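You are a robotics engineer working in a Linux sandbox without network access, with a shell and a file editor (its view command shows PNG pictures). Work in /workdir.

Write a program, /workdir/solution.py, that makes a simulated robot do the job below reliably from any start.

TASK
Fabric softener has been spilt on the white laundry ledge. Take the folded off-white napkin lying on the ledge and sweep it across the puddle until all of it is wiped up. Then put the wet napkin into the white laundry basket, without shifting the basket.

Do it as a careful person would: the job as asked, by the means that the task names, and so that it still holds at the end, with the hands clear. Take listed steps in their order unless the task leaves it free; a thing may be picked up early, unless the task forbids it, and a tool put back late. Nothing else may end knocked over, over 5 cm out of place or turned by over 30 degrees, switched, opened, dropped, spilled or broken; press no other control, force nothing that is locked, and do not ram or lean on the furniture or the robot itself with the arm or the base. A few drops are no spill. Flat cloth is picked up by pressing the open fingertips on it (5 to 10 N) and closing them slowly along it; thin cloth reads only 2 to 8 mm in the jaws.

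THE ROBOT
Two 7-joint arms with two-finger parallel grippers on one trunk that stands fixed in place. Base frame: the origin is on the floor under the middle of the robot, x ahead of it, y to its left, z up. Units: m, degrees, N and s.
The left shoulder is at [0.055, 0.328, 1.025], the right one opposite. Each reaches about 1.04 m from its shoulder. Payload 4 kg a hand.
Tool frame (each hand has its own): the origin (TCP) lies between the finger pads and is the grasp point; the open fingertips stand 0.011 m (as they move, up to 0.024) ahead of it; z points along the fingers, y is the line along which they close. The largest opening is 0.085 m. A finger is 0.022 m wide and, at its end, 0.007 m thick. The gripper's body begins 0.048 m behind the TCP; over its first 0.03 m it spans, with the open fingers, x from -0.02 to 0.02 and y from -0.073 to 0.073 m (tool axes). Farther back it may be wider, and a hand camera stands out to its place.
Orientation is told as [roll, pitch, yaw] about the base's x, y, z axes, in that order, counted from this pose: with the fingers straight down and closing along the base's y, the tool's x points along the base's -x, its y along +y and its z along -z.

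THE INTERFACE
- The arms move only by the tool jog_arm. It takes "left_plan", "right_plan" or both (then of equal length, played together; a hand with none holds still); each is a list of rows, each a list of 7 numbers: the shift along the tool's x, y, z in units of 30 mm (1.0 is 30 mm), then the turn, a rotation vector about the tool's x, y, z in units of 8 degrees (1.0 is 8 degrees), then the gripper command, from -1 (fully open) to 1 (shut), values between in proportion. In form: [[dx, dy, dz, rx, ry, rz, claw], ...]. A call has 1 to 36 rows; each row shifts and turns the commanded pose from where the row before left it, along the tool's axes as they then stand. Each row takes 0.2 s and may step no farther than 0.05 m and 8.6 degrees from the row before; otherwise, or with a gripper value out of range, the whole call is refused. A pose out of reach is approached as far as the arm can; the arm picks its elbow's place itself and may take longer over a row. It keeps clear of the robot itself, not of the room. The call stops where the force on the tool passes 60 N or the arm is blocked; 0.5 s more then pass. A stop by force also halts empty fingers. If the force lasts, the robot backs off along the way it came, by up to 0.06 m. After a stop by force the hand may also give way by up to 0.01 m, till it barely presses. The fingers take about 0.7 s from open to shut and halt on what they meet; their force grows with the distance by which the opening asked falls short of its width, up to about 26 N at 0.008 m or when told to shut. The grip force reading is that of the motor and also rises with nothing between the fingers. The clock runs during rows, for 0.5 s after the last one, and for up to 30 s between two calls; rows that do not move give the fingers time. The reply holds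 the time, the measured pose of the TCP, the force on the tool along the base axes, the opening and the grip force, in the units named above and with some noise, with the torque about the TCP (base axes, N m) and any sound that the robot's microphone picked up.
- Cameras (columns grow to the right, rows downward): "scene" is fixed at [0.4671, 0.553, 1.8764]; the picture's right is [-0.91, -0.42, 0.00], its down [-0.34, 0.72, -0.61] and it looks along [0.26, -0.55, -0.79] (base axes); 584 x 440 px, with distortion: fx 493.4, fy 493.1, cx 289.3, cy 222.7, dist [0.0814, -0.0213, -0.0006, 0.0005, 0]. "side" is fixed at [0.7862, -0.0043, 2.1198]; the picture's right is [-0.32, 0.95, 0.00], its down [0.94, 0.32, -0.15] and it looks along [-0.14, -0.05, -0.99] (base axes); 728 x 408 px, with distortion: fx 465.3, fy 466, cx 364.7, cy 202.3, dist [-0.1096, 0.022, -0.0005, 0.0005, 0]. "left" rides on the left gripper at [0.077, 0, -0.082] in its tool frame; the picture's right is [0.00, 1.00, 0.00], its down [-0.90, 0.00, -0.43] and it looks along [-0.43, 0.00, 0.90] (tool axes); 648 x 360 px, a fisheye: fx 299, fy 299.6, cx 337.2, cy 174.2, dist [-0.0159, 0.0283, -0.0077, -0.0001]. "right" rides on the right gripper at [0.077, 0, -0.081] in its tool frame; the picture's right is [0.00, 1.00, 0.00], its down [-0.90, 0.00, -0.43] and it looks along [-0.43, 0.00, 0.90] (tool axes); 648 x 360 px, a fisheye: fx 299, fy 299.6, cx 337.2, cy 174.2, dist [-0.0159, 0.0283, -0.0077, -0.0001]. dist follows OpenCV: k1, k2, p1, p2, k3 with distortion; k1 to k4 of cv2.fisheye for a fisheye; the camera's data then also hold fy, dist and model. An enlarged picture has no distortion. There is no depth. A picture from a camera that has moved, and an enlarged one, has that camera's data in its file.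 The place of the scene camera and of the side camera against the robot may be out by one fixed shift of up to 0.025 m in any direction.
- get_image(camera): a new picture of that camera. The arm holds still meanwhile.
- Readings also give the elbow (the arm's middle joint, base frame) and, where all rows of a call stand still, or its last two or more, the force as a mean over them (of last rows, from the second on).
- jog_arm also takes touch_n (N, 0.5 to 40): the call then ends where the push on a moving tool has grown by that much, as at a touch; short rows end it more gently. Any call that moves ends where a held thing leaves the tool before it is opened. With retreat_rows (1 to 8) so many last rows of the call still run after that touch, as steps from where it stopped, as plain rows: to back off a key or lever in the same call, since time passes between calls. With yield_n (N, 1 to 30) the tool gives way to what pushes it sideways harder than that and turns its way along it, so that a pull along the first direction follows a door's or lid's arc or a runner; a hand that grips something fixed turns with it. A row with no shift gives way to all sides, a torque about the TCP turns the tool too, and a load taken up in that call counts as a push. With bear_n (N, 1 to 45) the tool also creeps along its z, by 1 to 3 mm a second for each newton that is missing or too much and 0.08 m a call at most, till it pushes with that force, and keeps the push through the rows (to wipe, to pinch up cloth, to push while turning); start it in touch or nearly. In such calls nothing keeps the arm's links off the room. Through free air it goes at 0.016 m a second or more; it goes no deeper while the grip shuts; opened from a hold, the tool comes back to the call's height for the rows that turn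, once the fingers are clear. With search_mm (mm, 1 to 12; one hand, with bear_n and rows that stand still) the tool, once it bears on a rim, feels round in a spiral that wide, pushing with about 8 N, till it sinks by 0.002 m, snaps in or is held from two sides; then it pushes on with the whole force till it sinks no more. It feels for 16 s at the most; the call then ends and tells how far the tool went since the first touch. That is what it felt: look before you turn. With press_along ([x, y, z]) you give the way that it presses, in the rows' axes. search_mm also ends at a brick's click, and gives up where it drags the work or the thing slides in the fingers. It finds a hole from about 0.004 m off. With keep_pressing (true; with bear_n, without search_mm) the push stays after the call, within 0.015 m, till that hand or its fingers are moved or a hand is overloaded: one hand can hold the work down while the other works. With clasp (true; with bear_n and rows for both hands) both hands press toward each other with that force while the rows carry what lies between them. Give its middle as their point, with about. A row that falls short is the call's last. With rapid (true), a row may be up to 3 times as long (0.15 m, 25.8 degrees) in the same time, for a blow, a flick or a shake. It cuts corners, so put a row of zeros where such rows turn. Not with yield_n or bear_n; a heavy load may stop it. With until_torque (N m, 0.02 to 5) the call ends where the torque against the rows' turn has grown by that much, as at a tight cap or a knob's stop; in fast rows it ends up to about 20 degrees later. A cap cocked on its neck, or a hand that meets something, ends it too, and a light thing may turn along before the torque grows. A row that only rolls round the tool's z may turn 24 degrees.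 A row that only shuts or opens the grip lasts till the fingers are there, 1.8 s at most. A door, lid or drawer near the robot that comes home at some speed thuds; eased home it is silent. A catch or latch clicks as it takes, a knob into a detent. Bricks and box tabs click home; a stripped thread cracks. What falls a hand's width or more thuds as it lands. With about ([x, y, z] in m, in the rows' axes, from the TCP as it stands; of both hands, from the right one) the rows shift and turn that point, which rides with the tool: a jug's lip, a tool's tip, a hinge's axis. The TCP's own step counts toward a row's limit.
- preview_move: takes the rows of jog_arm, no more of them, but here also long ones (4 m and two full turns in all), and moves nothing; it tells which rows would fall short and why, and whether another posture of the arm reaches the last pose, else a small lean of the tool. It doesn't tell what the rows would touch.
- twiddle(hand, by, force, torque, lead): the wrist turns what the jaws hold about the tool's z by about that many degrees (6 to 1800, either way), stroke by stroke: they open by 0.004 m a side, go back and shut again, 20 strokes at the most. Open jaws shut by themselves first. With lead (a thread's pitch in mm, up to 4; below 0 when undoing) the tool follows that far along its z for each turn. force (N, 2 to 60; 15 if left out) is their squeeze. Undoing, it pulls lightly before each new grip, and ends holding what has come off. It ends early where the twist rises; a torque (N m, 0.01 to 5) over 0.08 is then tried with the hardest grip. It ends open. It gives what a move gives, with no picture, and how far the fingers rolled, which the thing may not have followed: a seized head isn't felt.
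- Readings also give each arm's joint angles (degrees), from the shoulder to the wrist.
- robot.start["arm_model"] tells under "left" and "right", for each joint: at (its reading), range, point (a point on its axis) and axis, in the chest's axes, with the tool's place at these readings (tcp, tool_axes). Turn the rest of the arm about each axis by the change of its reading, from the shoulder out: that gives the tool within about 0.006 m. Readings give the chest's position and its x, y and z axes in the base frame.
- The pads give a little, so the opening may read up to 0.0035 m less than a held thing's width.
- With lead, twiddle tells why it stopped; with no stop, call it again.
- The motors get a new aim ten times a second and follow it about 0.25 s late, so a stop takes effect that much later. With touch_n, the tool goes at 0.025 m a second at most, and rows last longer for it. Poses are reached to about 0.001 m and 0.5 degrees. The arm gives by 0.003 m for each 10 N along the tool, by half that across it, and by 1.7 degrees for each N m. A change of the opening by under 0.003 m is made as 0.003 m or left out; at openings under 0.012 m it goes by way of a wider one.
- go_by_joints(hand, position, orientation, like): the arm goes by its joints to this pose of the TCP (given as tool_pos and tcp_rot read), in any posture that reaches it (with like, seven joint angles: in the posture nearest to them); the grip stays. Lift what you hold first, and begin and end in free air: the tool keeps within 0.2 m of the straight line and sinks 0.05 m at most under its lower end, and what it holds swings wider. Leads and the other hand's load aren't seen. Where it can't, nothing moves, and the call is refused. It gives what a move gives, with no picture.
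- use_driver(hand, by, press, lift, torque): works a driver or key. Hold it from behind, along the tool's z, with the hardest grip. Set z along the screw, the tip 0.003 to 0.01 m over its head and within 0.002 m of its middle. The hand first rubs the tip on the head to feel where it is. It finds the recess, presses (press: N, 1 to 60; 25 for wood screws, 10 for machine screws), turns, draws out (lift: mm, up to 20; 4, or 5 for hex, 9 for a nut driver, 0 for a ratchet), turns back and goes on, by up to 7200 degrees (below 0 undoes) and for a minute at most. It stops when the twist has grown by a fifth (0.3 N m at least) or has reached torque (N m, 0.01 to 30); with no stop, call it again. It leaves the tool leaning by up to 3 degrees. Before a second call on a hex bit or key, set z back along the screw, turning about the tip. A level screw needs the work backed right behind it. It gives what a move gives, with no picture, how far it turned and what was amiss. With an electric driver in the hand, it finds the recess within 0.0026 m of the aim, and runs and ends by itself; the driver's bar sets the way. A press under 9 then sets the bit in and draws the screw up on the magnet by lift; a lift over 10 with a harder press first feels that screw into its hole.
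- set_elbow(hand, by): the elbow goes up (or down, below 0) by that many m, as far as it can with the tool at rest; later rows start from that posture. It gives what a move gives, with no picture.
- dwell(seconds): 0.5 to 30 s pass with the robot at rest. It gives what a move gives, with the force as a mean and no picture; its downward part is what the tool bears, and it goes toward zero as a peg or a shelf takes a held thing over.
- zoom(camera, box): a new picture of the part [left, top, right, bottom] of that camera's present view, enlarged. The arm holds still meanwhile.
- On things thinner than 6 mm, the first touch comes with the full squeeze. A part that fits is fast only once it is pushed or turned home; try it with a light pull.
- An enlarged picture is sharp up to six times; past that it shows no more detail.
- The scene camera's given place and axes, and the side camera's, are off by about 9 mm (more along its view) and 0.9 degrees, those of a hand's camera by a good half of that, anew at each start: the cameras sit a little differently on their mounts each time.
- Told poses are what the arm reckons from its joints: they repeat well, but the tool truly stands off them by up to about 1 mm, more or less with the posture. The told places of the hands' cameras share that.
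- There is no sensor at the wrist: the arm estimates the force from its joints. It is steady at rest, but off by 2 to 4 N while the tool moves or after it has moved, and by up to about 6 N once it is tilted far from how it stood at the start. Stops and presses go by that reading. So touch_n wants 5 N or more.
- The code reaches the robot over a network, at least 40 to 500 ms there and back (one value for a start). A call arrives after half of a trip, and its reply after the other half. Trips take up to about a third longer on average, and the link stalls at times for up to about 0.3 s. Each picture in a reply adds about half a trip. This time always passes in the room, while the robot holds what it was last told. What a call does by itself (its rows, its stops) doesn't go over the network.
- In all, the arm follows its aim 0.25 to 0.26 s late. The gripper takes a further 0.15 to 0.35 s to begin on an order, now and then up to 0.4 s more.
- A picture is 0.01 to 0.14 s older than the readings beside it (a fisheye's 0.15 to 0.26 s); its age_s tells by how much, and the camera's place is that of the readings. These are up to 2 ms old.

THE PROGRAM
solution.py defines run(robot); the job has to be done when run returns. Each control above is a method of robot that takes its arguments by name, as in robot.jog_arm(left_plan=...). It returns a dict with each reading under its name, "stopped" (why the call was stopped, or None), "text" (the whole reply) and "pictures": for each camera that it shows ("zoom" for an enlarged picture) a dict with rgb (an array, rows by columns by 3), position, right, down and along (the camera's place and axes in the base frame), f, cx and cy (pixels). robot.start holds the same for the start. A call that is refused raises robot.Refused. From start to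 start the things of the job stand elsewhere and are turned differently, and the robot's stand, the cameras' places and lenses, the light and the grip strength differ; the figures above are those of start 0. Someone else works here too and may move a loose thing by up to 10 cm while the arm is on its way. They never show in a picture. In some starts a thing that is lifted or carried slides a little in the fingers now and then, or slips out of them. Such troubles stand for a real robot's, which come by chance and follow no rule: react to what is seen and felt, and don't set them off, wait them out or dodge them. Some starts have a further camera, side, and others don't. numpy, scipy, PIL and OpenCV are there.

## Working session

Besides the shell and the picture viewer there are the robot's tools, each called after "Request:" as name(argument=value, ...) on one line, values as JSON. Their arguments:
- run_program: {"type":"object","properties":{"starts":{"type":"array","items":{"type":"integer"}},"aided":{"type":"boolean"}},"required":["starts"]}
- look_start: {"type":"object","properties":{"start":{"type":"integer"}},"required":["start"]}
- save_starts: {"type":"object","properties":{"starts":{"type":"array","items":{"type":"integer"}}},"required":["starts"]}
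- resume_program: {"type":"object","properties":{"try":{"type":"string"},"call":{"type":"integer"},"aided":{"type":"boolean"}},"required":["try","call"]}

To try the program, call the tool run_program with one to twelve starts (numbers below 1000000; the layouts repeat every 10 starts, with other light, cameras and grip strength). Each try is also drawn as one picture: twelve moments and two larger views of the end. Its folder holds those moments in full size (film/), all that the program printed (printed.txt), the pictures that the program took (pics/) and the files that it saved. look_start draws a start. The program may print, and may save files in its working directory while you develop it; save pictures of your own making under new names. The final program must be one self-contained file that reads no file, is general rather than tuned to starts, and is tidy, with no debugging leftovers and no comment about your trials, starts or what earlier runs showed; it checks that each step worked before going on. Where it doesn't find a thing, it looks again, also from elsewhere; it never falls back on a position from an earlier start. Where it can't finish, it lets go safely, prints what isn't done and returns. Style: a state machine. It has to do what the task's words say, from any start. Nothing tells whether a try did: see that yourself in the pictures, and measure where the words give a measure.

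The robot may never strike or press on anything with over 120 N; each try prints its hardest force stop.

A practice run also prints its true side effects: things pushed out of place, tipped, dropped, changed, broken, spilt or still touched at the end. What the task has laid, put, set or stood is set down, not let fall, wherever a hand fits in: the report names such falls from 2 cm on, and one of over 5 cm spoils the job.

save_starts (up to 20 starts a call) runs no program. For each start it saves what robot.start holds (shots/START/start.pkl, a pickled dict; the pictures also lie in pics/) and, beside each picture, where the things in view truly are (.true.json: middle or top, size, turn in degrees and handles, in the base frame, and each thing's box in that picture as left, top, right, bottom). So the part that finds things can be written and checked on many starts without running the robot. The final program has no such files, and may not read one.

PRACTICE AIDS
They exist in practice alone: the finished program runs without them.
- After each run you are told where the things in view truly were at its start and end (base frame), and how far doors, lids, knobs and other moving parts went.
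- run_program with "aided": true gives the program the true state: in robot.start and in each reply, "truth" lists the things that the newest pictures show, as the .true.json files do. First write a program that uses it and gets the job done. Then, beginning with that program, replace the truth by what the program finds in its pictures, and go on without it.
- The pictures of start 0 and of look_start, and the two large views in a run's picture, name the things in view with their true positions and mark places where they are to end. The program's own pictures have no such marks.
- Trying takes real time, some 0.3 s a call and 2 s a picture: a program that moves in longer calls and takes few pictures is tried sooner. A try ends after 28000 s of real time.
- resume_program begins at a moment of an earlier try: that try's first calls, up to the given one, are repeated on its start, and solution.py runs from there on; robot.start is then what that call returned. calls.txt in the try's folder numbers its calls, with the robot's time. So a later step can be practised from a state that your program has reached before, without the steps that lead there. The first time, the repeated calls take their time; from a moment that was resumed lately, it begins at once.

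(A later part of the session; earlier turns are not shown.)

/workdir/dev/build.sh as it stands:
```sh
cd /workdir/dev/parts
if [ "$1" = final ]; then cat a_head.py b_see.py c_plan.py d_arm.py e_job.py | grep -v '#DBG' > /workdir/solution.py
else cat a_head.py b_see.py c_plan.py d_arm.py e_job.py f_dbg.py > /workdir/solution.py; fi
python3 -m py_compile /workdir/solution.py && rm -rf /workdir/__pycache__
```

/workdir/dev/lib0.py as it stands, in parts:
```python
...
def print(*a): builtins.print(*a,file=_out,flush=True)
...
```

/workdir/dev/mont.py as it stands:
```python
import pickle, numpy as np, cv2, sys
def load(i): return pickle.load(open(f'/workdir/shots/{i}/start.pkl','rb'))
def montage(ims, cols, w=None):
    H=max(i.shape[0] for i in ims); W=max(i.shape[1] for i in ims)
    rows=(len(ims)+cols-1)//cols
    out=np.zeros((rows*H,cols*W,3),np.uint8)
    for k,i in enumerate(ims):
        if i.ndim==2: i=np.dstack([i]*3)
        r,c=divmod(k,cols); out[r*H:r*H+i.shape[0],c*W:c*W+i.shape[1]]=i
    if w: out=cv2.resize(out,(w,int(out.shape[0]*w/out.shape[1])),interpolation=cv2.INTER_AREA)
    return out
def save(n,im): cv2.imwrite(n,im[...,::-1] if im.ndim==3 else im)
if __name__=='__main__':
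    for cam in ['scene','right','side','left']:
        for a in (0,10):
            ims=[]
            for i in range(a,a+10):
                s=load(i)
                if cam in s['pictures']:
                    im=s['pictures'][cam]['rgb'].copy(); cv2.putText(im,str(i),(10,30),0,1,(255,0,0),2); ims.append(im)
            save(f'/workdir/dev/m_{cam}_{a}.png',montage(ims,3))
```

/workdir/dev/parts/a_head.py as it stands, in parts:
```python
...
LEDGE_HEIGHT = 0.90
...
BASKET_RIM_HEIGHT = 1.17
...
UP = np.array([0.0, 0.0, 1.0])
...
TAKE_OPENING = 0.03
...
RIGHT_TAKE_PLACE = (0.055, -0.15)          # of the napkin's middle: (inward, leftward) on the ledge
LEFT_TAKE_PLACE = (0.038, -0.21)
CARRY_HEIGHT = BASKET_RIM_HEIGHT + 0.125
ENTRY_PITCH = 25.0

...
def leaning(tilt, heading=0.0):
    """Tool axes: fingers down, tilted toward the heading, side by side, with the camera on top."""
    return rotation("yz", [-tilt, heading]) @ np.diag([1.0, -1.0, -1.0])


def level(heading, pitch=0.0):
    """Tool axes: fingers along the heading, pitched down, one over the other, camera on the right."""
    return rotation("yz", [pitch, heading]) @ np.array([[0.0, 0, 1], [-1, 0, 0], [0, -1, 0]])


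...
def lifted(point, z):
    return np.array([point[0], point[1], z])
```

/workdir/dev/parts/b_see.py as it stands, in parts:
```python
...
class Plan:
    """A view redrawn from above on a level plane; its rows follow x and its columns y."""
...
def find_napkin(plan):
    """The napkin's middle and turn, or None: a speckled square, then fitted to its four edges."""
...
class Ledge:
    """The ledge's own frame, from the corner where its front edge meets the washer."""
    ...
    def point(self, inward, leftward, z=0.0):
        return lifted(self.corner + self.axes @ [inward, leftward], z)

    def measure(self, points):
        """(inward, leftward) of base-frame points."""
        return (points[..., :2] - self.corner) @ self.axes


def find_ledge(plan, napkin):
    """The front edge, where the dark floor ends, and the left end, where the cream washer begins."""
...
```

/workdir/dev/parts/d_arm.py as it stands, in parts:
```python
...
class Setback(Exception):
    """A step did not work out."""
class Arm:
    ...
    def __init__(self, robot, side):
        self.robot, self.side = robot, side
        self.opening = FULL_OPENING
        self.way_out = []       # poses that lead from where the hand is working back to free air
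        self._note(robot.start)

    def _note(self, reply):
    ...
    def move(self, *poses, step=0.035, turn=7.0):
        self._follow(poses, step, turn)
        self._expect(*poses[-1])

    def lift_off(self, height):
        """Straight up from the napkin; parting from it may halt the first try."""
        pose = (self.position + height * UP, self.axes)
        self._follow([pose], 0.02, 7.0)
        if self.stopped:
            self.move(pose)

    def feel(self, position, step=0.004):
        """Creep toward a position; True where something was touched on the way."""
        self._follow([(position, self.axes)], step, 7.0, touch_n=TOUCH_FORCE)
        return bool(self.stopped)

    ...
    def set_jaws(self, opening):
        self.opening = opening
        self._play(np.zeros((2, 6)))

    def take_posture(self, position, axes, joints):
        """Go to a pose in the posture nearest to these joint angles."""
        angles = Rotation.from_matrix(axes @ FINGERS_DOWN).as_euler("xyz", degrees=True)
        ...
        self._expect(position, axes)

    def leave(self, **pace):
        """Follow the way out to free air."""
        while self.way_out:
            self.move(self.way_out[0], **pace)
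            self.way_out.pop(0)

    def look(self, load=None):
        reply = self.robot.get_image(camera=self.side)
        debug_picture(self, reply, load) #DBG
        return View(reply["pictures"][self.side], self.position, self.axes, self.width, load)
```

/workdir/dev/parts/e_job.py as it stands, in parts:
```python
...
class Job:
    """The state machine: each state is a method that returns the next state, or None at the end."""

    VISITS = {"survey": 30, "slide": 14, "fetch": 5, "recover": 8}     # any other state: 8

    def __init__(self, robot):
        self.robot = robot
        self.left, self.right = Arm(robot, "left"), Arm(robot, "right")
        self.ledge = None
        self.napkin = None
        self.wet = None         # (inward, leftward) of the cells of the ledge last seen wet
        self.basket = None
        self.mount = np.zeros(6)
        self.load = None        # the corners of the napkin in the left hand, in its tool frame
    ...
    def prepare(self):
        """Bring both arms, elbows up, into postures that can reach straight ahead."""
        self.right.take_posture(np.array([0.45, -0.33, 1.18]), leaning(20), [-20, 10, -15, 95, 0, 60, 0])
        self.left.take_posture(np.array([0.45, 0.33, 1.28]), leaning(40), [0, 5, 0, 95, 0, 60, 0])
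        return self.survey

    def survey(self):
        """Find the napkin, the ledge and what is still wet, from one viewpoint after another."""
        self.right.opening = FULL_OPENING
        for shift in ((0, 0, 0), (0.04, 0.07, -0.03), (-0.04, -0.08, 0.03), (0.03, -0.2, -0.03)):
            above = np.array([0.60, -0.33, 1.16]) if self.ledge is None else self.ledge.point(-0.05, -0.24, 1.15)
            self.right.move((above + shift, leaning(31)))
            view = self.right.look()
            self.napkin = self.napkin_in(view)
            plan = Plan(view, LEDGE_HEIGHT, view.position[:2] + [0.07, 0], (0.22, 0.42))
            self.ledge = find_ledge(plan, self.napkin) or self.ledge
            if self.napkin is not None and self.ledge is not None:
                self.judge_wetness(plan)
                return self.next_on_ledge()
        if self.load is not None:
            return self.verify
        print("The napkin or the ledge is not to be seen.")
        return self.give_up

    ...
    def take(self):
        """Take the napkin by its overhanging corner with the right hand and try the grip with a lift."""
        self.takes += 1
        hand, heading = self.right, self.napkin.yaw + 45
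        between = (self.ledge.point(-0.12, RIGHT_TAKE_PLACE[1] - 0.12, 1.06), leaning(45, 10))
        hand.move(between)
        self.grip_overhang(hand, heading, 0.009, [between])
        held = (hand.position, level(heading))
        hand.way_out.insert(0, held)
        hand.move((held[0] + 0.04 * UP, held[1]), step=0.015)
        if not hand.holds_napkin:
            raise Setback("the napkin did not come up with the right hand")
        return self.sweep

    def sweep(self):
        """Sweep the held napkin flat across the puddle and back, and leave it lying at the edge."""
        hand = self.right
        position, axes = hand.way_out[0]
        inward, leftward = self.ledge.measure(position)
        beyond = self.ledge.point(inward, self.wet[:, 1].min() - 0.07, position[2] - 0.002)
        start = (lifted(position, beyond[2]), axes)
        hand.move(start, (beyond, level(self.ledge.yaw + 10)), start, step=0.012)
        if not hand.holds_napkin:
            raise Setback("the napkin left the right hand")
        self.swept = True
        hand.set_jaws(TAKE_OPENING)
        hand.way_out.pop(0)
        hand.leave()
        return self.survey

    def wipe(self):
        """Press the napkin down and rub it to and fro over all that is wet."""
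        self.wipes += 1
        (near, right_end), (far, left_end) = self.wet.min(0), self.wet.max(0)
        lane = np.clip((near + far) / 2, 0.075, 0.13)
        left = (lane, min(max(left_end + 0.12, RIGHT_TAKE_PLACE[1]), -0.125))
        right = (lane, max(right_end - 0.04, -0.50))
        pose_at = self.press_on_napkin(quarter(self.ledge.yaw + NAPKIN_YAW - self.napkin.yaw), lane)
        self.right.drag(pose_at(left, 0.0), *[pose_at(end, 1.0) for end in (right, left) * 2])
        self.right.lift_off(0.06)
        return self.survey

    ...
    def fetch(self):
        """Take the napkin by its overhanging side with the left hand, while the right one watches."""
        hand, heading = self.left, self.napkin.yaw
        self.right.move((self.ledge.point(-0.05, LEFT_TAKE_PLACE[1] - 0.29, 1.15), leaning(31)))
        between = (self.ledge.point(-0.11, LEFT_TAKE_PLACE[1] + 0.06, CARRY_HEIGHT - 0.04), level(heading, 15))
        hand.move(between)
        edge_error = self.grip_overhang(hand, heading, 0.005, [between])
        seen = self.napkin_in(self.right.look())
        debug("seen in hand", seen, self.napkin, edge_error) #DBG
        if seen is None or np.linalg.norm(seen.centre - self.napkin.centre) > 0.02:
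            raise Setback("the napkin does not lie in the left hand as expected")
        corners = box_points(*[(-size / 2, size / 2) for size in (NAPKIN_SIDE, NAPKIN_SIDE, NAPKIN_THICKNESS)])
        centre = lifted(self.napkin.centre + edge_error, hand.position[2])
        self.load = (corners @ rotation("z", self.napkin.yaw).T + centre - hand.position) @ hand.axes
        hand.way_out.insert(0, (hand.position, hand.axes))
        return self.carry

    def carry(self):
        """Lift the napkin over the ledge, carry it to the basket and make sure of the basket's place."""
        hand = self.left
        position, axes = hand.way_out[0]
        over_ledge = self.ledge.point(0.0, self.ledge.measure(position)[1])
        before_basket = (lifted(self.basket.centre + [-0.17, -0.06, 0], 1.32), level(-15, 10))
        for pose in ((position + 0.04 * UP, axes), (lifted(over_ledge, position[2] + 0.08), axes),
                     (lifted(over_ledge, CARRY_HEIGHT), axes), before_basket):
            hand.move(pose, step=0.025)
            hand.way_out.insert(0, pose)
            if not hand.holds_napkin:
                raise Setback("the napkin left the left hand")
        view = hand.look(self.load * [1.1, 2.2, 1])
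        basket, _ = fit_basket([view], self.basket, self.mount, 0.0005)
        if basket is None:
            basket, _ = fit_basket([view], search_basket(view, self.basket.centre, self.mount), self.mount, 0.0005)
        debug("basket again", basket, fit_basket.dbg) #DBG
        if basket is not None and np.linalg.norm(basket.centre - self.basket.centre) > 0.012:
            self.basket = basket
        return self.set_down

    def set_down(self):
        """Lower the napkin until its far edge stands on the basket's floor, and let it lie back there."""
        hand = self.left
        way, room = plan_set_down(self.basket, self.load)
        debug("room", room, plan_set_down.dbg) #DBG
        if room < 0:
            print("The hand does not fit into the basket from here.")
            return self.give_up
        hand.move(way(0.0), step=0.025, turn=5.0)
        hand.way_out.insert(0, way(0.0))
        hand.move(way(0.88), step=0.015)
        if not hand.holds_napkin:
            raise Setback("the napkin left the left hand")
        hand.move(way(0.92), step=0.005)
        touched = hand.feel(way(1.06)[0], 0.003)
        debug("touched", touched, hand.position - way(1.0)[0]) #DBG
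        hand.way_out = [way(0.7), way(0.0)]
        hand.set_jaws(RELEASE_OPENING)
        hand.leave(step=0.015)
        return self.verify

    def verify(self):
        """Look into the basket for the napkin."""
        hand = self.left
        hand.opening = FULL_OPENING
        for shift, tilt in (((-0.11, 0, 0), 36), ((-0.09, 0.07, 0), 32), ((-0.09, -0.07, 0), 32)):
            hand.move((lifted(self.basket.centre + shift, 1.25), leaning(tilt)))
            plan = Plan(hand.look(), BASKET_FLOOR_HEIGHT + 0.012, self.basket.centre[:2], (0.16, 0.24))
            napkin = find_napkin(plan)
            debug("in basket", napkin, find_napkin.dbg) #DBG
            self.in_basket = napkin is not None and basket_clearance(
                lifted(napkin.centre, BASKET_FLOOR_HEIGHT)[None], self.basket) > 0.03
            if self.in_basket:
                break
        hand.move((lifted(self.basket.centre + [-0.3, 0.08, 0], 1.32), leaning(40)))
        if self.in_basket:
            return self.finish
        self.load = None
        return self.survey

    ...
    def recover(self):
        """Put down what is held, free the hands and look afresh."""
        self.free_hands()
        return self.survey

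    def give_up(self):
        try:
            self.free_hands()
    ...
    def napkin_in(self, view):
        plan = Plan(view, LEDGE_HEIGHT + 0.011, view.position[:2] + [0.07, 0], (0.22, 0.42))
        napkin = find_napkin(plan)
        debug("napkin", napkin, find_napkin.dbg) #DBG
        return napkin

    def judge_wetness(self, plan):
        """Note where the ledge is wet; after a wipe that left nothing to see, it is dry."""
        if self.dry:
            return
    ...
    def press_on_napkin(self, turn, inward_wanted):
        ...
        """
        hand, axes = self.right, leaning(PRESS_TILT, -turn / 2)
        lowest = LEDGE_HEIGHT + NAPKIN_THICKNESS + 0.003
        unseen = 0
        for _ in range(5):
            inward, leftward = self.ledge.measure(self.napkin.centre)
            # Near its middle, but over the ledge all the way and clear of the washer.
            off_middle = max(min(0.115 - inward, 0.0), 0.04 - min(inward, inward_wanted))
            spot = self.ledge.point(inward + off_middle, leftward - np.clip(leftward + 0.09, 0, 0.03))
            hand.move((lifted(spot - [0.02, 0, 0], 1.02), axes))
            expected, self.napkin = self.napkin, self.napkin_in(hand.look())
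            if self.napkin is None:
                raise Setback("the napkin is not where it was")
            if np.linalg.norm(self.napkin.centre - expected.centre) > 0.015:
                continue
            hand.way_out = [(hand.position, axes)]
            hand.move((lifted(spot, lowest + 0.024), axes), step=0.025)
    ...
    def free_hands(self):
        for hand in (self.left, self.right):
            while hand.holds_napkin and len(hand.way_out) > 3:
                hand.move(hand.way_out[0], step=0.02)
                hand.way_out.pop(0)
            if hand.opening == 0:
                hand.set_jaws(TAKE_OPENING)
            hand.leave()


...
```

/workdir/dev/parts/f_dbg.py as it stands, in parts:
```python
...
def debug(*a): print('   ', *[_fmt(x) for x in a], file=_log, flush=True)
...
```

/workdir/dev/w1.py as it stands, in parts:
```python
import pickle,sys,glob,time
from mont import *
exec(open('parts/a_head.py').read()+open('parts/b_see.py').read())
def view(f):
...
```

View /workdir/runs/012_start25/film.png

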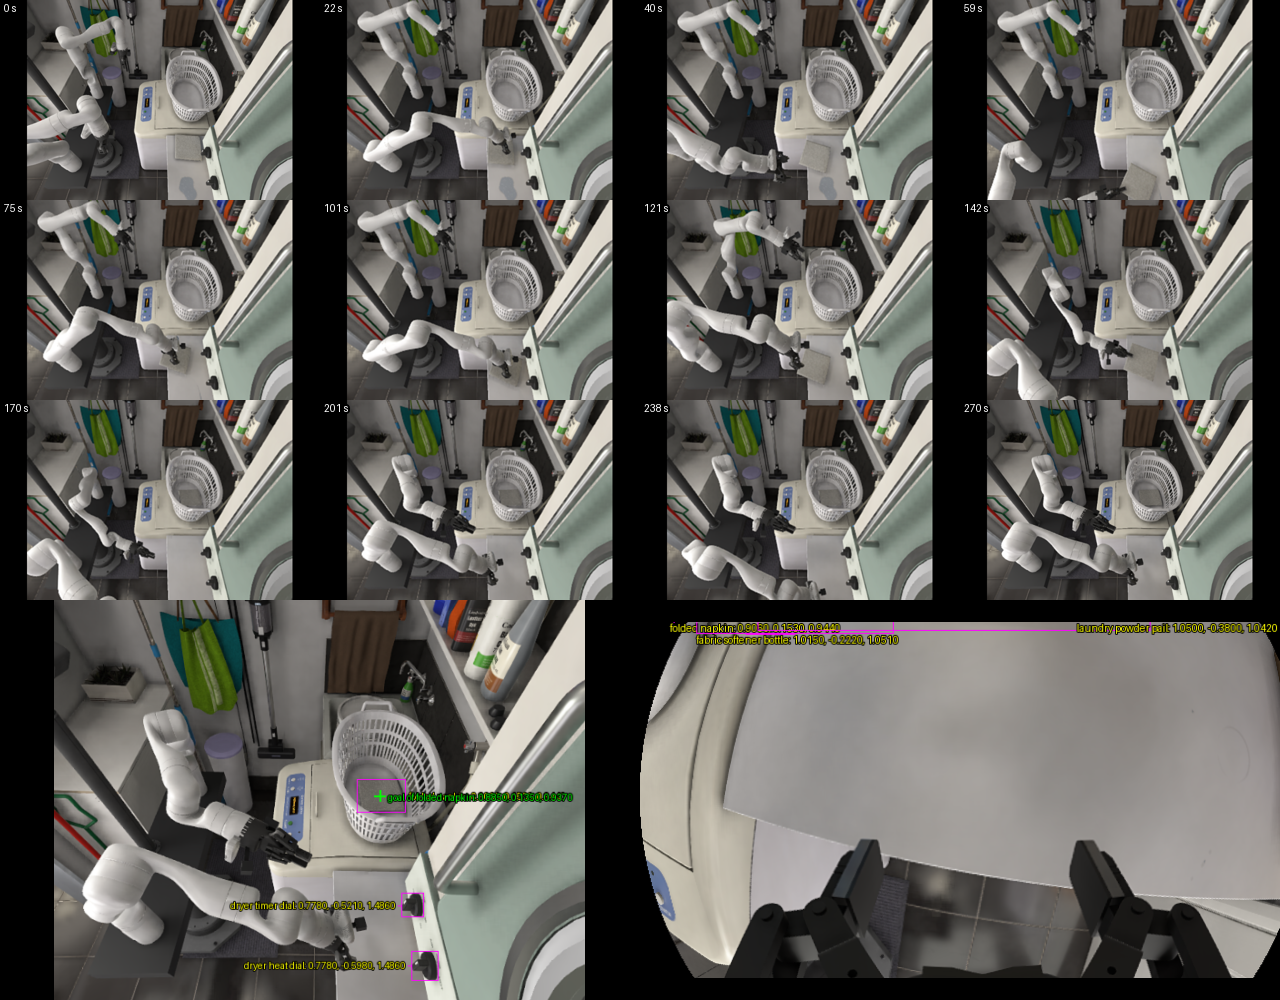

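```bash
cd /workdir/dev && python3 - <<'EOF'
s=open('parts/d_arm.py').read()
s=s.replace('''        self.way_out = []       # poses that lead from where the hand is working back to free air
''','''        self.way_out = []       # poses that lead from where the hand is working back to free air
        self.way_back = []      # poses that lead back to where the held napkin was taken
''')
s=s.replace('''    def lift_off(self, height):''','''    def carry(self, *poses, **pace):
        """Move with the napkin in the jaws, and make sure that it is still there."""
        self.way_back.insert(0, (self.position, self.axes))
        try:
            self.move(*poses, **pace)
        finally:
            if not self.holds_napkin:
                raise Setback(f"the napkin left the {self.side} hand")

    def lift_off(self, height):''')
a=s.index("    def leave(self"); b=s.index("    def look(self")
s=s[:a]+'''    def put_back(self):
        """Carry the napkin back the way it came."""
        while self.holds_napkin and self.way_back:
            self.move(self.way_back[0], step=0.02)
            self.way_back.pop(0)

    def leave(self, **pace):
        """Follow the way that the empty hand came, but never downward, till it is in free air."""
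        for position, axes in self.way_back + self.way_out:
            if self.position[2] > FREE_HEIGHT:
                break
            self.move((lifted(position, max(position[2], self.position[2])), axes), **pace)
        self.way_back, self.way_out = [], []

'''+s[b:]
open('parts/d_arm.py','w').write(s)

s=open('parts/a_head.py').read()
s=s.replace("LEFT_TAKE_PLACE = (0.038, -0.21)","LEFT_TAKE_PLACE = (0.033, -0.21)")
s=s.replace("ENTRY_PITCH = 25.0","FREE_HEIGHT = BASKET_RIM_HEIGHT + 0.075\nENTRY_PITCH = 25.0")
open('parts/a_head.py','w').write(s)

s=open('parts/e_job.py').read()
s=s.replace('''        self.left.take_posture(np.array([0.45, 0.33, 1.28]), leaning(40), [0, 5, 0, 95, 0, 60, 0])''','''        self.left.take_posture(*self.LEFT_REST, [0, 5, 0, 95, 0, 60, 0])''')
s=s.replace('''     # any other state: 8
''','''     # any other state: 8
    LEFT_REST = (np.array([0.45, 0.33, 1.30]), leaning(40))
''')
s=s.replace('''            self.napkin = self.napkin_in(view)
            plan = Plan(view, LEDGE_HEIGHT, view.position[:2] + [0.07, 0], (0.22, 0.42))
            self.ledge = find_ledge(plan, self.napkin) or self.ledge
''','''            self.napkin = self.napkin_in(view)
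            plan = Plan(view, LEDGE_HEIGHT, view.position[:2] + [0.07, 0], (0.22, 0.42))
            self.ledge = find_ledge(plan, self.napkin) or self.ledge
''')
s=s.replace('''        if self.load is not None:
            return self.verify
        print("The napkin or''','''        print("The napkin or''')
a=s.index("        held = (hand.position, level(heading))"); b=s.index("    def wipe(self)")
s=s[:a]+'''        hand.carry((hand.position + 0.04 * UP, level(heading)), step=0.015)
        return self.sweep

    def sweep(self):
        """Sweep the held napkin flat across the puddle and back, and leave it lying at the edge."""
        hand = self.right
        taken_at, axes = hand.way_back[0]
        start = taken_at - 0.002 * UP
        beyond = self.ledge.point(self.ledge.measure(start)[0], self.wet[:, 1].min() - 0.07, start[2])
        hand.carry((start, axes), (beyond, level(self.ledge.yaw + 10)), step=0.012)
        self.swept = True
        hand.carry((start, axes), step=0.012)
        hand.way_back = []
        hand.set_jaws(TAKE_OPENING)
        hand.leave()
        return self.survey

'''+s[b:]
s=s.replace('''        hand.way_out.insert(0, (hand.position, hand.axes))
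        return self.carry
''','''        return self.carry
''')
a=s.index("        position, axes = hand.way_out[0]\n        over_ledge"); b=s.index("        view = hand.look(self.load")
s=s[:a]+'''        position, axes = hand.position, hand.axes
        for pose in ((position + 0.04 * UP, axes),
                     (self.ledge.point(0.02, -0.16, position[2] + 0.10), axes),
                     (self.ledge.point(0.03, -0.13, CARRY_HEIGHT), axes),
                     (lifted(self.basket.centre + [-0.15, -0.05, 0], 1.32), level(-15, 10))):
            hand.carry(pose, step=0.025)
'''+s[b:]
a=s.index("        hand.move(way(0.0), step=0.025"); b=s.index("        touched = hand.feel(way(1.06)")
s=s[:a]+'''        hand.carry(way(0.0), step=0.025, turn=5.0)
        hand.carry(way(0.82), step=0.015)
        hand.carry(way(0.92), step=0.005)
'''+s[b:]
s=s.replace('''        hand.way_out = [way(0.7), way(0.0)]
        hand.set_jaws''','''        hand.set_jaws''')
s=s.replace('''        hand.move((lifted(self.basket.centre + [-0.3, 0.08, 0], 1.32), leaning(40)))
''','''        hand.move(self.LEFT_REST)
''')
s=s.replace('''        self.free_hands()
        return self.survey

    def give_up''','''        self.free_hands()
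        self.left.move(self.LEFT_REST)
        return self.survey if self.load is None else self.verify

    def give_up''')
s=s.replace('''        debug("napkin", napkin, find_napkin.dbg) #DBG
        return napkin
''','''        debug("napkin", napkin, find_napkin.dbg) #DBG
        if napkin is None or self.ledge is None:
            return napkin
        inward, leftward = self.ledge.measure(napkin.centre)
        return napkin if 0.0 < inward < 0.22 and -0.62 < leftward < 0.03 else None
''')
s=s.replace("np.clip(leftward + 0.09, 0, 0.03)","np.clip(leftward + 0.09, 0, 0.05)")
a=s.index("            while hand.holds_napkin and len(hand.way_out) > 3:"); b=s.index("            if hand.opening == 0:")
s=s[:a]+"            hand.put_back()\n"+s[b:]
open('parts/e_job.py','w').write(s)
EOF
sh build.sh; cat > w4.py <<'EOF'
from w1 import *
L=Ledge([0.711,-0.17],-0.4)
for n in range(19,75):
    try: p,v=view(f'../runs/012_start25/v{n:02d}.pkl')
    except FileNotFoundError: break
    pl=Plan(v,0.911,v.position[:2]+[0.07,0],(0.22,0.42)); k=find_napkin(pl)
    if k: print(n,p['state'],L.measure(k.centre).round(3),np.round(find_napkin.dbg,2))
EOF
python3 w4.py
```

```text
19 survey [-0.108 -0.273] [0.92 0.5  0.55 0.17]
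21 survey [-0.117 -0.272] [0.87 0.49 0.55 0.17]
22 slide [-0.078 -0.312] [0.41 0.35 0.48 0.17]
23 slide [-0.079 -0.345] [0.41 0.44 0.48 0.17]
24 slide [-0.077 -0.384] [0.41 0.42 0.4  0.17]
25 slide [-0.077 -0.374] [0.44 0.43 0.47 0.17]
27 slide [-0.078 -0.362] [0.42 0.41 0.46 0.17]
29 survey [-0.117 -0.273] [0.88 0.45 0.53 0.17]
31 survey [-0.113 -0.272] [0.88 0.46 0.53 0.17]
32 slide [-0.077 -0.311] [0.41 0.34 0.48 0.17]
33 slide [-0.078 -0.344] [0.42 0.43 0.48 0.17]
34 slide [-0.078 -0.382] [0.4  0.48 0.4  0.17]
35 slide [-0.078 -0.37 ] [0.41 0.4  0.46 0.17]
37 slide [-0.076 -0.358] [0.43 0.4  0.47 0.17]
39 survey [-0.108 -0.274] [0.92 0.45 0.55 0.17]
41 survey [-0.114 -0.271] [0.88 0.5  0.53 0.17]
42 slide [-0.078 -0.309] [0.41 0.4  0.48 0.17]
43 slide [-0.077 -0.343] [0.43 0.41 0.46 0.17]
44 slide [-0.076 -0.378] [0.42 0.46 0.4  0.17]
45 slide [-0.078 -0.368] [0.43 0.41 0.46 0.17]
47 slide [-0.076 -0.358] [0.43 0.43 0.47 0.17]
49 survey [-0.109 -0.272] [0.91 0.4  0.54 0.17]
50 slide [-0.078 -0.309] [0.41 0.41 0.48 0.17]
51 slide [-0.078 -0.343] [0.41 0.4  0.48 0.17]
52 slide [-0.077 -0.383] [0.4  0.42 0.41 0.17]
53 slide [-0.076 -0.372] [0.44 0.44 0.47 0.17]
55 slide [-0.076 -0.362] [0.44 0.44 0.47 0.16]
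57 survey [-0.116 -0.273] [0.88 0.47 0.56 0.17]
```

Request:
run_program(starts=[30,27,22], aided=true)

```text
start 30: the program ran to its end; ended at 169 s after 75 calls; force stops 0; side effects: none; picture: runs/013_start30/film.png
truly, at the start (base frame, m): folded napkin middle [0.726, -0.221, 0.907], turned -101.0 degrees; white laundry basket top [0.835, 0.185, 0.937], turned -90.0 degrees; washer program button middle [0.489, 0.331, 0.888], slid to -0.0 (shut 0.0, open 0.003); washer water level button middle [0.489, 0.276, 0.888], slid to -0.0 (shut 0.0, open 0.003); washer start button middle [0.489, 0.09, 0.888], slid to -0.0 (shut 0.0, open 0.003); washer power button middle [0.489, 0.035, 0.888], slid to -0.0 (shut 0.0, open 0.003)
truly, at the end (base frame, m): folded napkin middle [0.817, 0.182, 0.944], turned -95.0 degrees; white laundry basket top [0.835, 0.185, 0.937], turned -90.0 degrees; dryer heat dial middle [0.728, -0.548, 1.486], turned to 0.0 degrees (shut -50.0, open 50.0); dryer timer dial middle [0.728, -0.471, 1.486], turned to 0.0 degrees (shut 0.0, open 240.0); paisley shopping bag middle [0.88, -0.839, 1.095], turned -90.0 degrees; washer program button middle [0.489, 0.331, 0.888], slid to -0.0 (shut 0.0, open 0.003); washer water level button middle [0.489, 0.276, 0.888], slid to -0.0 (shut 0.0, open 0.003)
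truly, parts that move: washer program button slides from 0 (shut) to 3 (open) mm: -0 at the start, -0 to -0 on the way, -0 at the end; washer water level button slides from 0 (shut) to 3 (open) mm: -0 at the start, -0 to -0 on the way, -0 at the end; washer start button slides from 0 (shut) to 3 (open) mm: -0 at the start, -0 to -0 on the way, -0 at the end; washer power button slides from 0 (shut) to 3 (open) mm: -0 at the start, -0 to -0 on the way, -0 at the end; dryer timer dial turns from 0 (shut) to 240 (open) degrees: 0 at the start, 0 to 0 on the way, 0 at the end; dryer heat dial turns from -50 (shut) to 50 (open) degrees: 0 at the start, 0 to 0 on the way, 0 at the end; washing machine lid turns from 0 (shut) to 100 (open) degrees: -0 at the start, -0 to -0 on the way, -0 at the end; hot washing machine tap turns from 0 (shut) to 180 (open) degrees: 180 at the start, 180 to 180 on the way, 180 at the end
Done: the puddle is wiped up and the napkin lies in the basket.

start 27: the program ran to its end; ended at 195 s after 89 calls; force stops 0; side effects: none; picture: runs/013_start27/film.png
truly, at the start (base frame, m): folded napkin middle [0.794, -0.194, 0.907], turned -179.0 degrees; white laundry basket top [0.835, 0.285, 0.937], turned -90.0 degrees; washer water level button middle [0.489, 0.376, 0.888], slid to -0.0 (shut 0.0, open 0.003); washer program button middle [0.489, 0.431, 0.888], slid to -0.0 (shut 0.0, open 0.003); washer start button middle [0.489, 0.19, 0.888], slid to -0.0 (shut 0.0, open 0.003); washer power button middle [0.489, 0.135, 0.888], slid to -0.0 (shut 0.0, open 0.003)
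truly, at the end (base frame, m): folded napkin middle [0.814, 0.288, 0.944], turned 173.0 degrees; white laundry basket top [0.835, 0.285, 0.937], turned -90.0 degrees; folded jute bag middle [0.814, -0.771, 1.114], turned -90.0 degrees; dryer heat dial middle [0.728, -0.448, 1.486], turned to 0.0 degrees (shut -50.0, open 50.0); paisley shopping bag middle [0.88, -0.739, 1.095], turned -90.0 degrees; folded jute bag middle [0.874, -0.771, 1.121], turned -90.0 degrees; right switch on the ledge power point middle [0.7, -0.883, 1.099], turned to -10.0 degrees (shut -10.0, open 10.0); dryer timer dial middle [0.728, -0.371, 1.486], turned to 0.0 degrees (shut 0.0, open 240.0); washer water level button middle [0.489, 0.376, 0.888], slid to -0.0 (shut 0.0, open 0.003); folded jute bag middle [0.934, -0.771, 1.109], turned -90.0 degrees; washer program button middle [0.489, 0.431, 0.888], slid to -0.0 (shut 0.0, open 0.003); washer start button middle [0.489, 0.19, 0.888], slid to -0.0 (shut 0.0, open 0.003)
truly, parts that move: washer water level button slides from 0 (shut) to 3 (open) mm: -0 at the start, -0 to -0 on the way, -0 at the end; washer program button slides from 0 (shut) to 3 (open) mm: -0 at the start, -0 to -0 on the way, -0 at the end; washer start button slides from 0 (shut) to 3 (open) mm: -0 at the start, -0 to -0 on the way, -0 at the end; washer power button slides from 0 (shut) to 3 (open) mm: -0 at the start, -0 to -0 on the way, -0 at the end; dryer timer dial turns from 0 (shut) to 240 (open) degrees: 0 at the start, 0 to 0 on the way, 0 at the end; dryer heat dial turns from -50 (shut) to 50 (open) degrees: 0 at the start, 0 to 0 on the way, 0 at the end; washing machine lid turns from 0 (shut) to 100 (open) degrees: -0 at the start, -0 to -0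 on the way, -0 at the end; hot washing machine tap turns from 0 (shut) to 180 (open) degrees: 180 at the start, 180 to 180 on the way, 180 at the end
Done: the puddle is wiped up and the napkin lies in the basket.

start 22: the program ran to its end; ended at 175 s after 75 calls; force stops 0; side effects: none; picture: runs/013_start22/film.png
truly, at the start (base frame, m): folded napkin middle [0.783, -0.319, 0.907], turned 83.0 degrees; white laundry basket top [0.835, 0.135, 0.937], turned -90.0 degrees; washer program button middle [0.489, 0.281, 0.888], slid to -0.0 (shut 0.0, open 0.003); washer water level button middle [0.489, 0.226, 0.888], slid to -0.0 (shut 0.0, open 0.003); washer start button middle [0.489, 0.04, 0.888], slid to -0.0 (shut 0.0, open 0.003); washer power button middle [0.489, -0.015, 0.888], slid to -0.0 (shut 0.0, open 0.003)
truly, at the end (base frame, m): folded napkin middle [0.814, 0.141, 0.944], turned 83.0 degrees; white laundry basket top [0.835, 0.135, 0.937], turned -90.0 degrees; folded jute bag middle [0.814, -0.921, 1.114], turned -90.0 degrees; dryer heat dial middle [0.728, -0.598, 1.486], turned to 0.0 degrees (shut -50.0, open 50.0); paisley shopping bag middle [0.88, -0.889, 1.095], turned -90.0 degrees; folded jute bag middle [0.874, -0.921, 1.121], turned -90.0 degrees; right switch on the ledge power point middle [0.7, -1.033, 1.099], turned to -10.0 degrees (shut -10.0, open 10.0); dryer timer dial middle [0.728, -0.521, 1.486], turned to 0.0 degrees (shut 0.0, open 240.0); washer program button middle [0.489, 0.281, 0.888], slid to -0.0 (shut 0.0, open 0.003); folded jute bag middle [0.934, -0.921, 1.109], turned -90.0 degrees; washer water level button middle [0.489, 0.226, 0.888], slid to -0.0 (shut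 0.0, open 0.003)
truly, parts that move: washer program button slides from 0 (shut) to 3 (open) mm: -0 at the start, -0 to -0 on the way, -0 at the end; washer water level button slides from 0 (shut) to 3 (open) mm: -0 at the start, -0 to -0 on the way, -0 at the end; washer start button slides from 0 (shut) to 3 (open) mm: -0 at the start, -0 to -0 on the way, -0 at the end; washer power button slides from 0 (shut) to 3 (open) mm: -0 at the start, -0 to -0 on the way, -0 at the end; dryer timer dial turns from 0 (shut) to 240 (open) degrees: 0 at the start, 0 to 0 on the way, 0 at the end; dryer heat dial turns from -50 (shut) to 50 (open) degrees: 0 at the start, 0 to 0 on the way, 0 at the end; washing machine lid turns from 0 (shut) to 100 (open) degrees: -0 at the start, -0 to -0 on the way, -0 at the end; hot washing machine tap turns from 0 (shut) to 180 (open) degrees: 180 at the start, 180 to 180 on the way, 180 at the end
Done: the puddle is wiped up and the napkin lies in the basket.
```

```bash
cd /workdir && cut -c1-150 runs/013_start30/log.txt | awk '/== find_basket/{p=1} p'; for s in 30 27 22; do echo; grep -E "^==|liquid|STOP|room|touched|basket|edge e" runs/013_start$s/log.txt | sed 's/.*STOP/STOP/' | cut -c1-90 | grep -v "force on the tool changed" | tr '\n' ';'; done
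```

```text
== find_basket
  l 113.4 [0.596 0.2   1.36 ] [   0   54 -180] F [-1 -1  0] w 0.0851 q [  1   3 -25  69  25  59 -29] 
    pic 12
  l 118.1 [0.665 0.127 1.32 ] [-55   0  75] F [-1 -1  0] w 0.0851 q [ -5  13 -35  68  22  47  72] 
    pic 13
    basket (0.834,0.188,0.6) (0.835,0.183,1.3) [-0.001 -0.005  0.001 -0.011  0.01  -0.006] (343 370)
== fetch
  r 120.5 [ 0.61  -0.603  1.15 ] [   0   31 -180] F [-1  1  1] w 0.0851 q [-34  23   2  67 -20  66  40] 
  l 124.2 [ 0.543 -0.254  1.256] [-74   0  70] F [-3 -1 -1] w 0.0851 q [ 55  32 -22  68  89  55   1] 
  l 127.7 [ 0.544 -0.26   0.907] [-90   0  70] F [-2  0  0] w 0.0297 q [ 62  67 -10  88 134  79 -66] 
  l 129.3 [ 0.611 -0.282  0.907] [-90   0  70] F [-3 -1  0] w 0.0297 q [ 59  71  -8  76 136  70 -62] 
  l 132.1 [ 0.631 -0.29   0.906] [-90   0  70] F [-3 -1 -1] w 0.0297 q [ 58  72  -7  72 136  67 -61] STOP eft hand): the force on the tool changed by 
    edge error [0.003 0.    0.   ]
  l 133.1 [ 0.626 -0.288  0.908] [-90   0  70] F [-1 -1  1] w 0.0297 q [ 58  71  -7  73 136  68 -60] 
  l 134.7 [ 0.626 -0.288  0.907] [-90   0  70] F [-1 -2  0] w 0.0106 q [ 58  72  -7  73 136  68 -60] 
       TRUE [0.691, -0.317, 0.907] -20.000 0
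    pic 14
    napkin (0.688,-0.307,-20.0) (0.999 0.954 0.855 0.174)
    seen in hand (0.688,-0.307,-20.0) (0.692,-0.312,-20.0) [0.003 0.    0.   ]
== carry
  l 135.9 [ 0.626 -0.288  0.947] [-90   0  70] F [-3 -1 -2] w 0.0106 q [ 58  67  -8  75 134  66 -58] 
       TRUE [0.69, -0.317, 0.946] -20.000 0
  l 137.5 [ 0.673 -0.263  1.007] [-90   0  70] F [-2  0 -1] w 0.0106 q [ 53  61  -7  75 136  59 -56] 
       TRUE [0.737, -0.293, 1.007] -20.000 0
  l 140.4 [ 0.683 -0.232  1.296] [-90   0  70] F [-2 -3 -2] w 0.0106 q [ 50  38  -8  64 110  39 -18] 
       TRUE [0.748, -0.261, 1.296] -20.000 0
  l 144.8 [0.685 0.132 1.32 ] [-80   0  75] F [-3  2 -1] w 0.0106 q [ 16   6  -4  97 122   6 -33] 
       TRUE [0.763, 0.112, 1.306] -11.000 10
    pic 15
    basket again (0.833,0.183,1.7) (96 102)
== set_down
    room 0.035 [-10.     61.952  -0.01    0.   ]
  l 147.5 [0.775 0.192 1.295] [-65   0  80] F [-2  0 -2] w 0.0106 q [ 50  26  64  73 125 -35 -55] 
       TRUE [0.849, 0.18, 1.26] -6.000 25
  l 151.5 [0.816 0.186 1.117] [-34   0  80] F [ 0 -1  1] w 0.0106 q [ 30  48  60  43 128 -71 -72] 
       TRUE [0.862, 0.179, 1.049] -8.000 56
  l 153.3 [0.82  0.185 1.095] [-31   0  80] F [-1  0  1] w 0.0106 q [ 27  51  60  38 128 -75 -74] 
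       TRUE [0.863, 0.179, 1.025] -8.000 59
  l 155.4 [0.824 0.183 1.084] [-31   0  80] F [-1  1  2] w 0.0106 q [ 28  52  60  39 127 -73 -73] STOP ft hand): the force on the tool changed by as m
       TRUE [0.867, 0.176, 1.014] -8.000 58
    touched True [-0.001 -0.001  0.006]
  l 157.0 [0.824 0.183 1.083] [-31   0  80] F [ 0 -1  1] w 0.0502 q [ 27  52  60  38 127 -74 -74] 
       TRUE [0.858, 0.178, 1.007] -5.000 54
  l 159.0 [0.816 0.186 1.117] [-34   0  80] F [ 0 -1 -1] w 0.0502 q [ 30  48  61  42 127 -71 -72] 
       TRUE [0.817, 0.182, 0.944] -5.000 0
  l 162.2 [0.774 0.192 1.294] [-65   0  80] F [-2 -1 -1] w 0.0495 q [ 51  26  66  73 123 -36 -54] 
== verify
  l 165.7 [0.726 0.182 1.25 ] [  0  36 180] F [0 0 0] w 0.0851 q [  42   42   86   40  123  -88 -173] 
    pic 16
    in basket (0.813,0.182,-5.0) (1.000 1.000 0.792 0.169)
  l 168.6 [0.449 0.332 1.298] [   0   40 -180] F [1 0 0] w 0.0851 q [ 102   26  149   86  139  -85 -142] 
== finish

== prepare;== survey;    liquid 3906 film 2020 noise 0.292;== slide;== survey;    liquid 3861 film 1930 noise 0.311;== take;    edge error [0.003 0.    0.   ];== sweep;== survey;    liquid 0 film 695 noise 0.282;== wipe;== survey;    liquid 0 film 214 noise 0.240;== slide;== survey;== find_basket;    basket (0.834,0.188,0.6) (0.835,0.183,1.3) [-0.001 -0.005  0.001 -0.011  0.01  -0.006];== fetch;    edge error [0.003 0.    0.   ];== carry;    basket again (0.833,0.183,1.7) (96 102);== set_down;    room 0.035 [-10.     61.952  -0.01    0.   ];    touched True [-0.001 -0.001  0.006];== verify;    in basket (0.813,0.182,-5.0) (1.000 1.000 0.792 0.169);== finish;
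== prepare;== survey;    liquid 3599 film 1881 noise 0.277;== slide;== survey;    liquid 3629 film 2097 noise 0.267;== take;    edge error [ 0. -0.  0.];== sweep;== survey;    liquid 0 film 598 noise 0.274;== wipe;== survey;    liquid 0 film 205 noise 0.227;== slide;== survey;== find_basket;    basket (0.834,0.284,0.7) (0.830,0.284,0.8) [-0.    -0.006 -0.005 -0.014 -0.002 -0.011];== fetch;    edge error [-0.002  0.    -0.   ];== carry;    basket again (0.829,0.285,1.7) (89 94);== set_down;    room 0.035 [-9.922 60.74  -0.008 -0.001];    touched True [ 0.001 -0.001 -0.007];== verify;    in basket (0.813,0.289,-7.5) (1.000 1.000 0.810 0.169);== finish;
== prepare;== survey;    liquid 3696 film 1949 noise 0.272;== slide;== survey;    liquid 3708 film 2061 noise 0.277;== take;    edge error [0.006 0.    0.   ];== sweep;== survey;    liquid 0 film 534 noise 0.260;== wipe;== survey;    liquid 0 film 199 noise 0.214;== slide;== survey;== find_basket;    basket (0.843,0.139,0.4) (0.832,0.135,0.9) [-0.008 -0.001 -0.007 -0.003 -0.    -0.002];== fetch;    edge error [0.007 0.    0.   ];== carry;    basket again (0.832,0.134,1.8) (100 102);== set_down;    room 0.035 [-10.     61.85   -0.009   0.   ];    touched False [ 0.003 -0.    -0.01 ];== verify;    in basket (0.822,0.144,-6.5) (1.000 0.970 0.832 0.169);== finish;
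```

View /workdir/runs/013_start27/film.png

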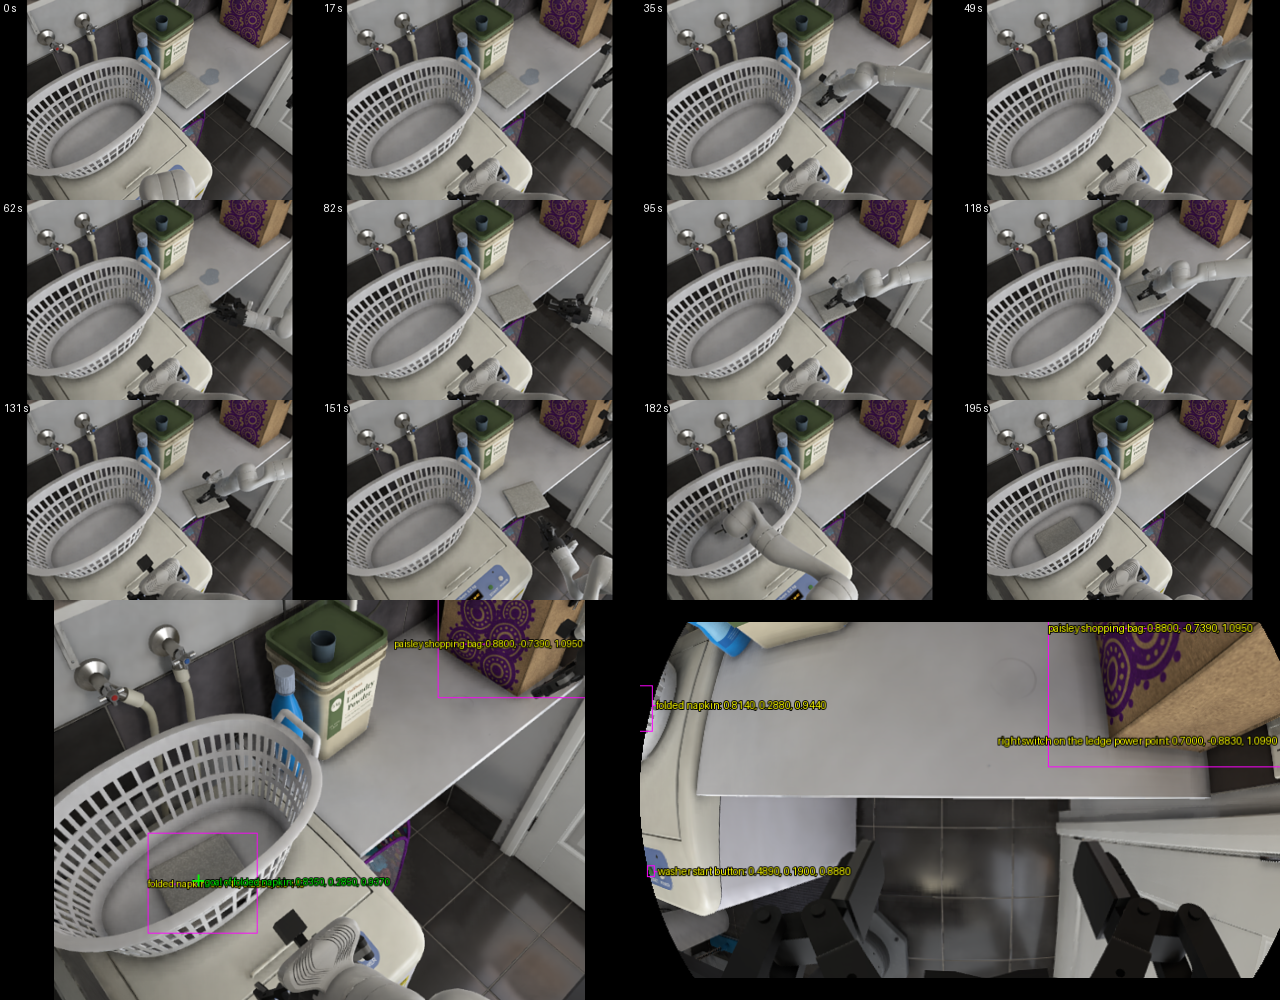

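```bash
cd /workdir && cut -c1-130 runs/013_start22/log.txt | awk '/== set_down/{p=1} p'; cut -c1-130 runs/013_start27/log.txt | awk '/== set_down/{p=1} p' ; cd dev; python3 -c "
from mont import *
import cv2,glob
ims=[cv2.imread(f)[...,::-1] for s in (30,27,22) for f in sorted(glob.glob(f'../runs/013_start{s}/wet*.png'))[-3:]]
save('o.png',montage([i[:190] for i in ims],3))
"
```

```text
== set_down
    room 0.035 [-10.     61.85   -0.009   0.   ]
  l 153.6 [0.774 0.143 1.295] [-65   0  80] F [-5 -1  0] w 0.0099 q [ -4  24 -35  68  44  33  55] 
       TRUE [0.834, 0.133, 1.266] -10.000 25
  l 156.9 [0.815 0.137 1.115] [-35   0  80] F [-2  0  0] w 0.0099 q [  5  47 -36  38  36  66  72] 
       TRUE [0.853, 0.131, 1.059] -10.000 55
  l 158.8 [0.819 0.136 1.093] [-31   0  80] F [-2 -1  0] w 0.0099 q [  7  52 -36  30  36  73  75] 
       TRUE [0.853, 0.131, 1.036] -10.000 59
  l 161.7 [0.826 0.135 1.066] [-31   0  80] F [-1  0  3] w 0.0099 q [  6  53 -35  34  36  68  74] 
       TRUE [0.861, 0.13, 1.008] -10.000 59
    touched False [ 0.003 -0.    -0.01 ]
  l 163.4 [0.827 0.135 1.064] [-31   0  80] F [-4  0  1] w 0.0504 q [  6  53 -35  34  36  68  74] 
       TRUE [0.852, 0.131, 1.005] -10.000 52
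  l 164.9 [0.815 0.137 1.114] [-35   0  80] F [-2  0  2] w 0.0504 q [  5  47 -35  38  36  67  73] 
       TRUE [0.814, 0.141, 0.944] -7.000 0
  l 168.3 [0.773 0.143 1.294] [-65   0  80] F [-4  2 -2] w 0.0504 q [ -3  23 -34  68  43  32  55] 
== verify
  l 172.1 [0.724 0.135 1.25 ] [   0   36 -180] F [-2  1  3] w 0.0851 q [ 16  34 -17  33  25  81 -24] 
    pic 16
    in basket (0.822,0.144,-6.5) (1.000 0.970 0.832 0.169)
  l 175.3 [0.449 0.33  1.3  ] [  0  40 180] F [-2  1  0] w 0.0851 q [-10 -15  -6  85  -4  70   4] 
== finish
== set_down
    room 0.035 [-9.922 60.74  -0.008 -0.001]
  l 173.4 [0.774 0.292 1.296] [-65   0  80] F [3 0 0] w 0.0101 q [-14  18 -18  72 173 -26 -76] 
       TRUE [0.834, 0.282, 1.268] -9.000 25
  l 176.9 [0.814 0.285 1.112] [-36   0  80] F [ 0  1 -1] w 0.0101 q [ 11  39  23  51 155 -58 -70] 
       TRUE [0.852, 0.279, 1.058] -9.000 54
  l 178.6 [0.818 0.284 1.089] [-32   0  80] F [1 0 1] w 0.0101 q [ 10  43  23  46 155 -63 -72] 
       TRUE [0.853, 0.278, 1.032] -10.000 58
  l 181.7 [0.824 0.283 1.064] [-32   0  80] F [0 0 3] w 0.0097 q [ 11  44  23  49 154 -59 -70] STOP eft hand): the force on the to
       TRUE [0.859, 0.277, 1.007] -10.000 58
    touched True [ 0.001 -0.001 -0.007]
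  l 183.4 [0.824 0.283 1.063] [-32   0  80] F [ 1  1 -1] w 0.05 q [ 11  44  24  48 154 -60 -71] 
       TRUE [0.851, 0.279, 1.004] -10.000 50
  l 185.1 [0.814 0.285 1.112] [-36   0  80] F [1 1 1] w 0.05 q [ 12  39  25  50 153 -59 -70] 
       TRUE [0.814, 0.288, 0.944] -7.000 0
  l 188.4 [0.773 0.293 1.296] [-65   0  80] F [4 1 0] w 0.05 q [ 11  17  18  74 144 -30 -55] 
== verify
  l 192.1 [0.721 0.284 1.249] [   0   36 -180] F [1 1 1] w 0.0853 q [  31   31   59   48  144  -77 -168] 
    pic 21
    in basket (0.813,0.289,-7.5) (1.000 1.000 0.810 0.169)
  l 194.9 [0.45  0.33  1.299] [  0  40 180] F [3 0 0] w 0.0853 q [ 106   25  150   87  141  -83 -143] 
== finish
```

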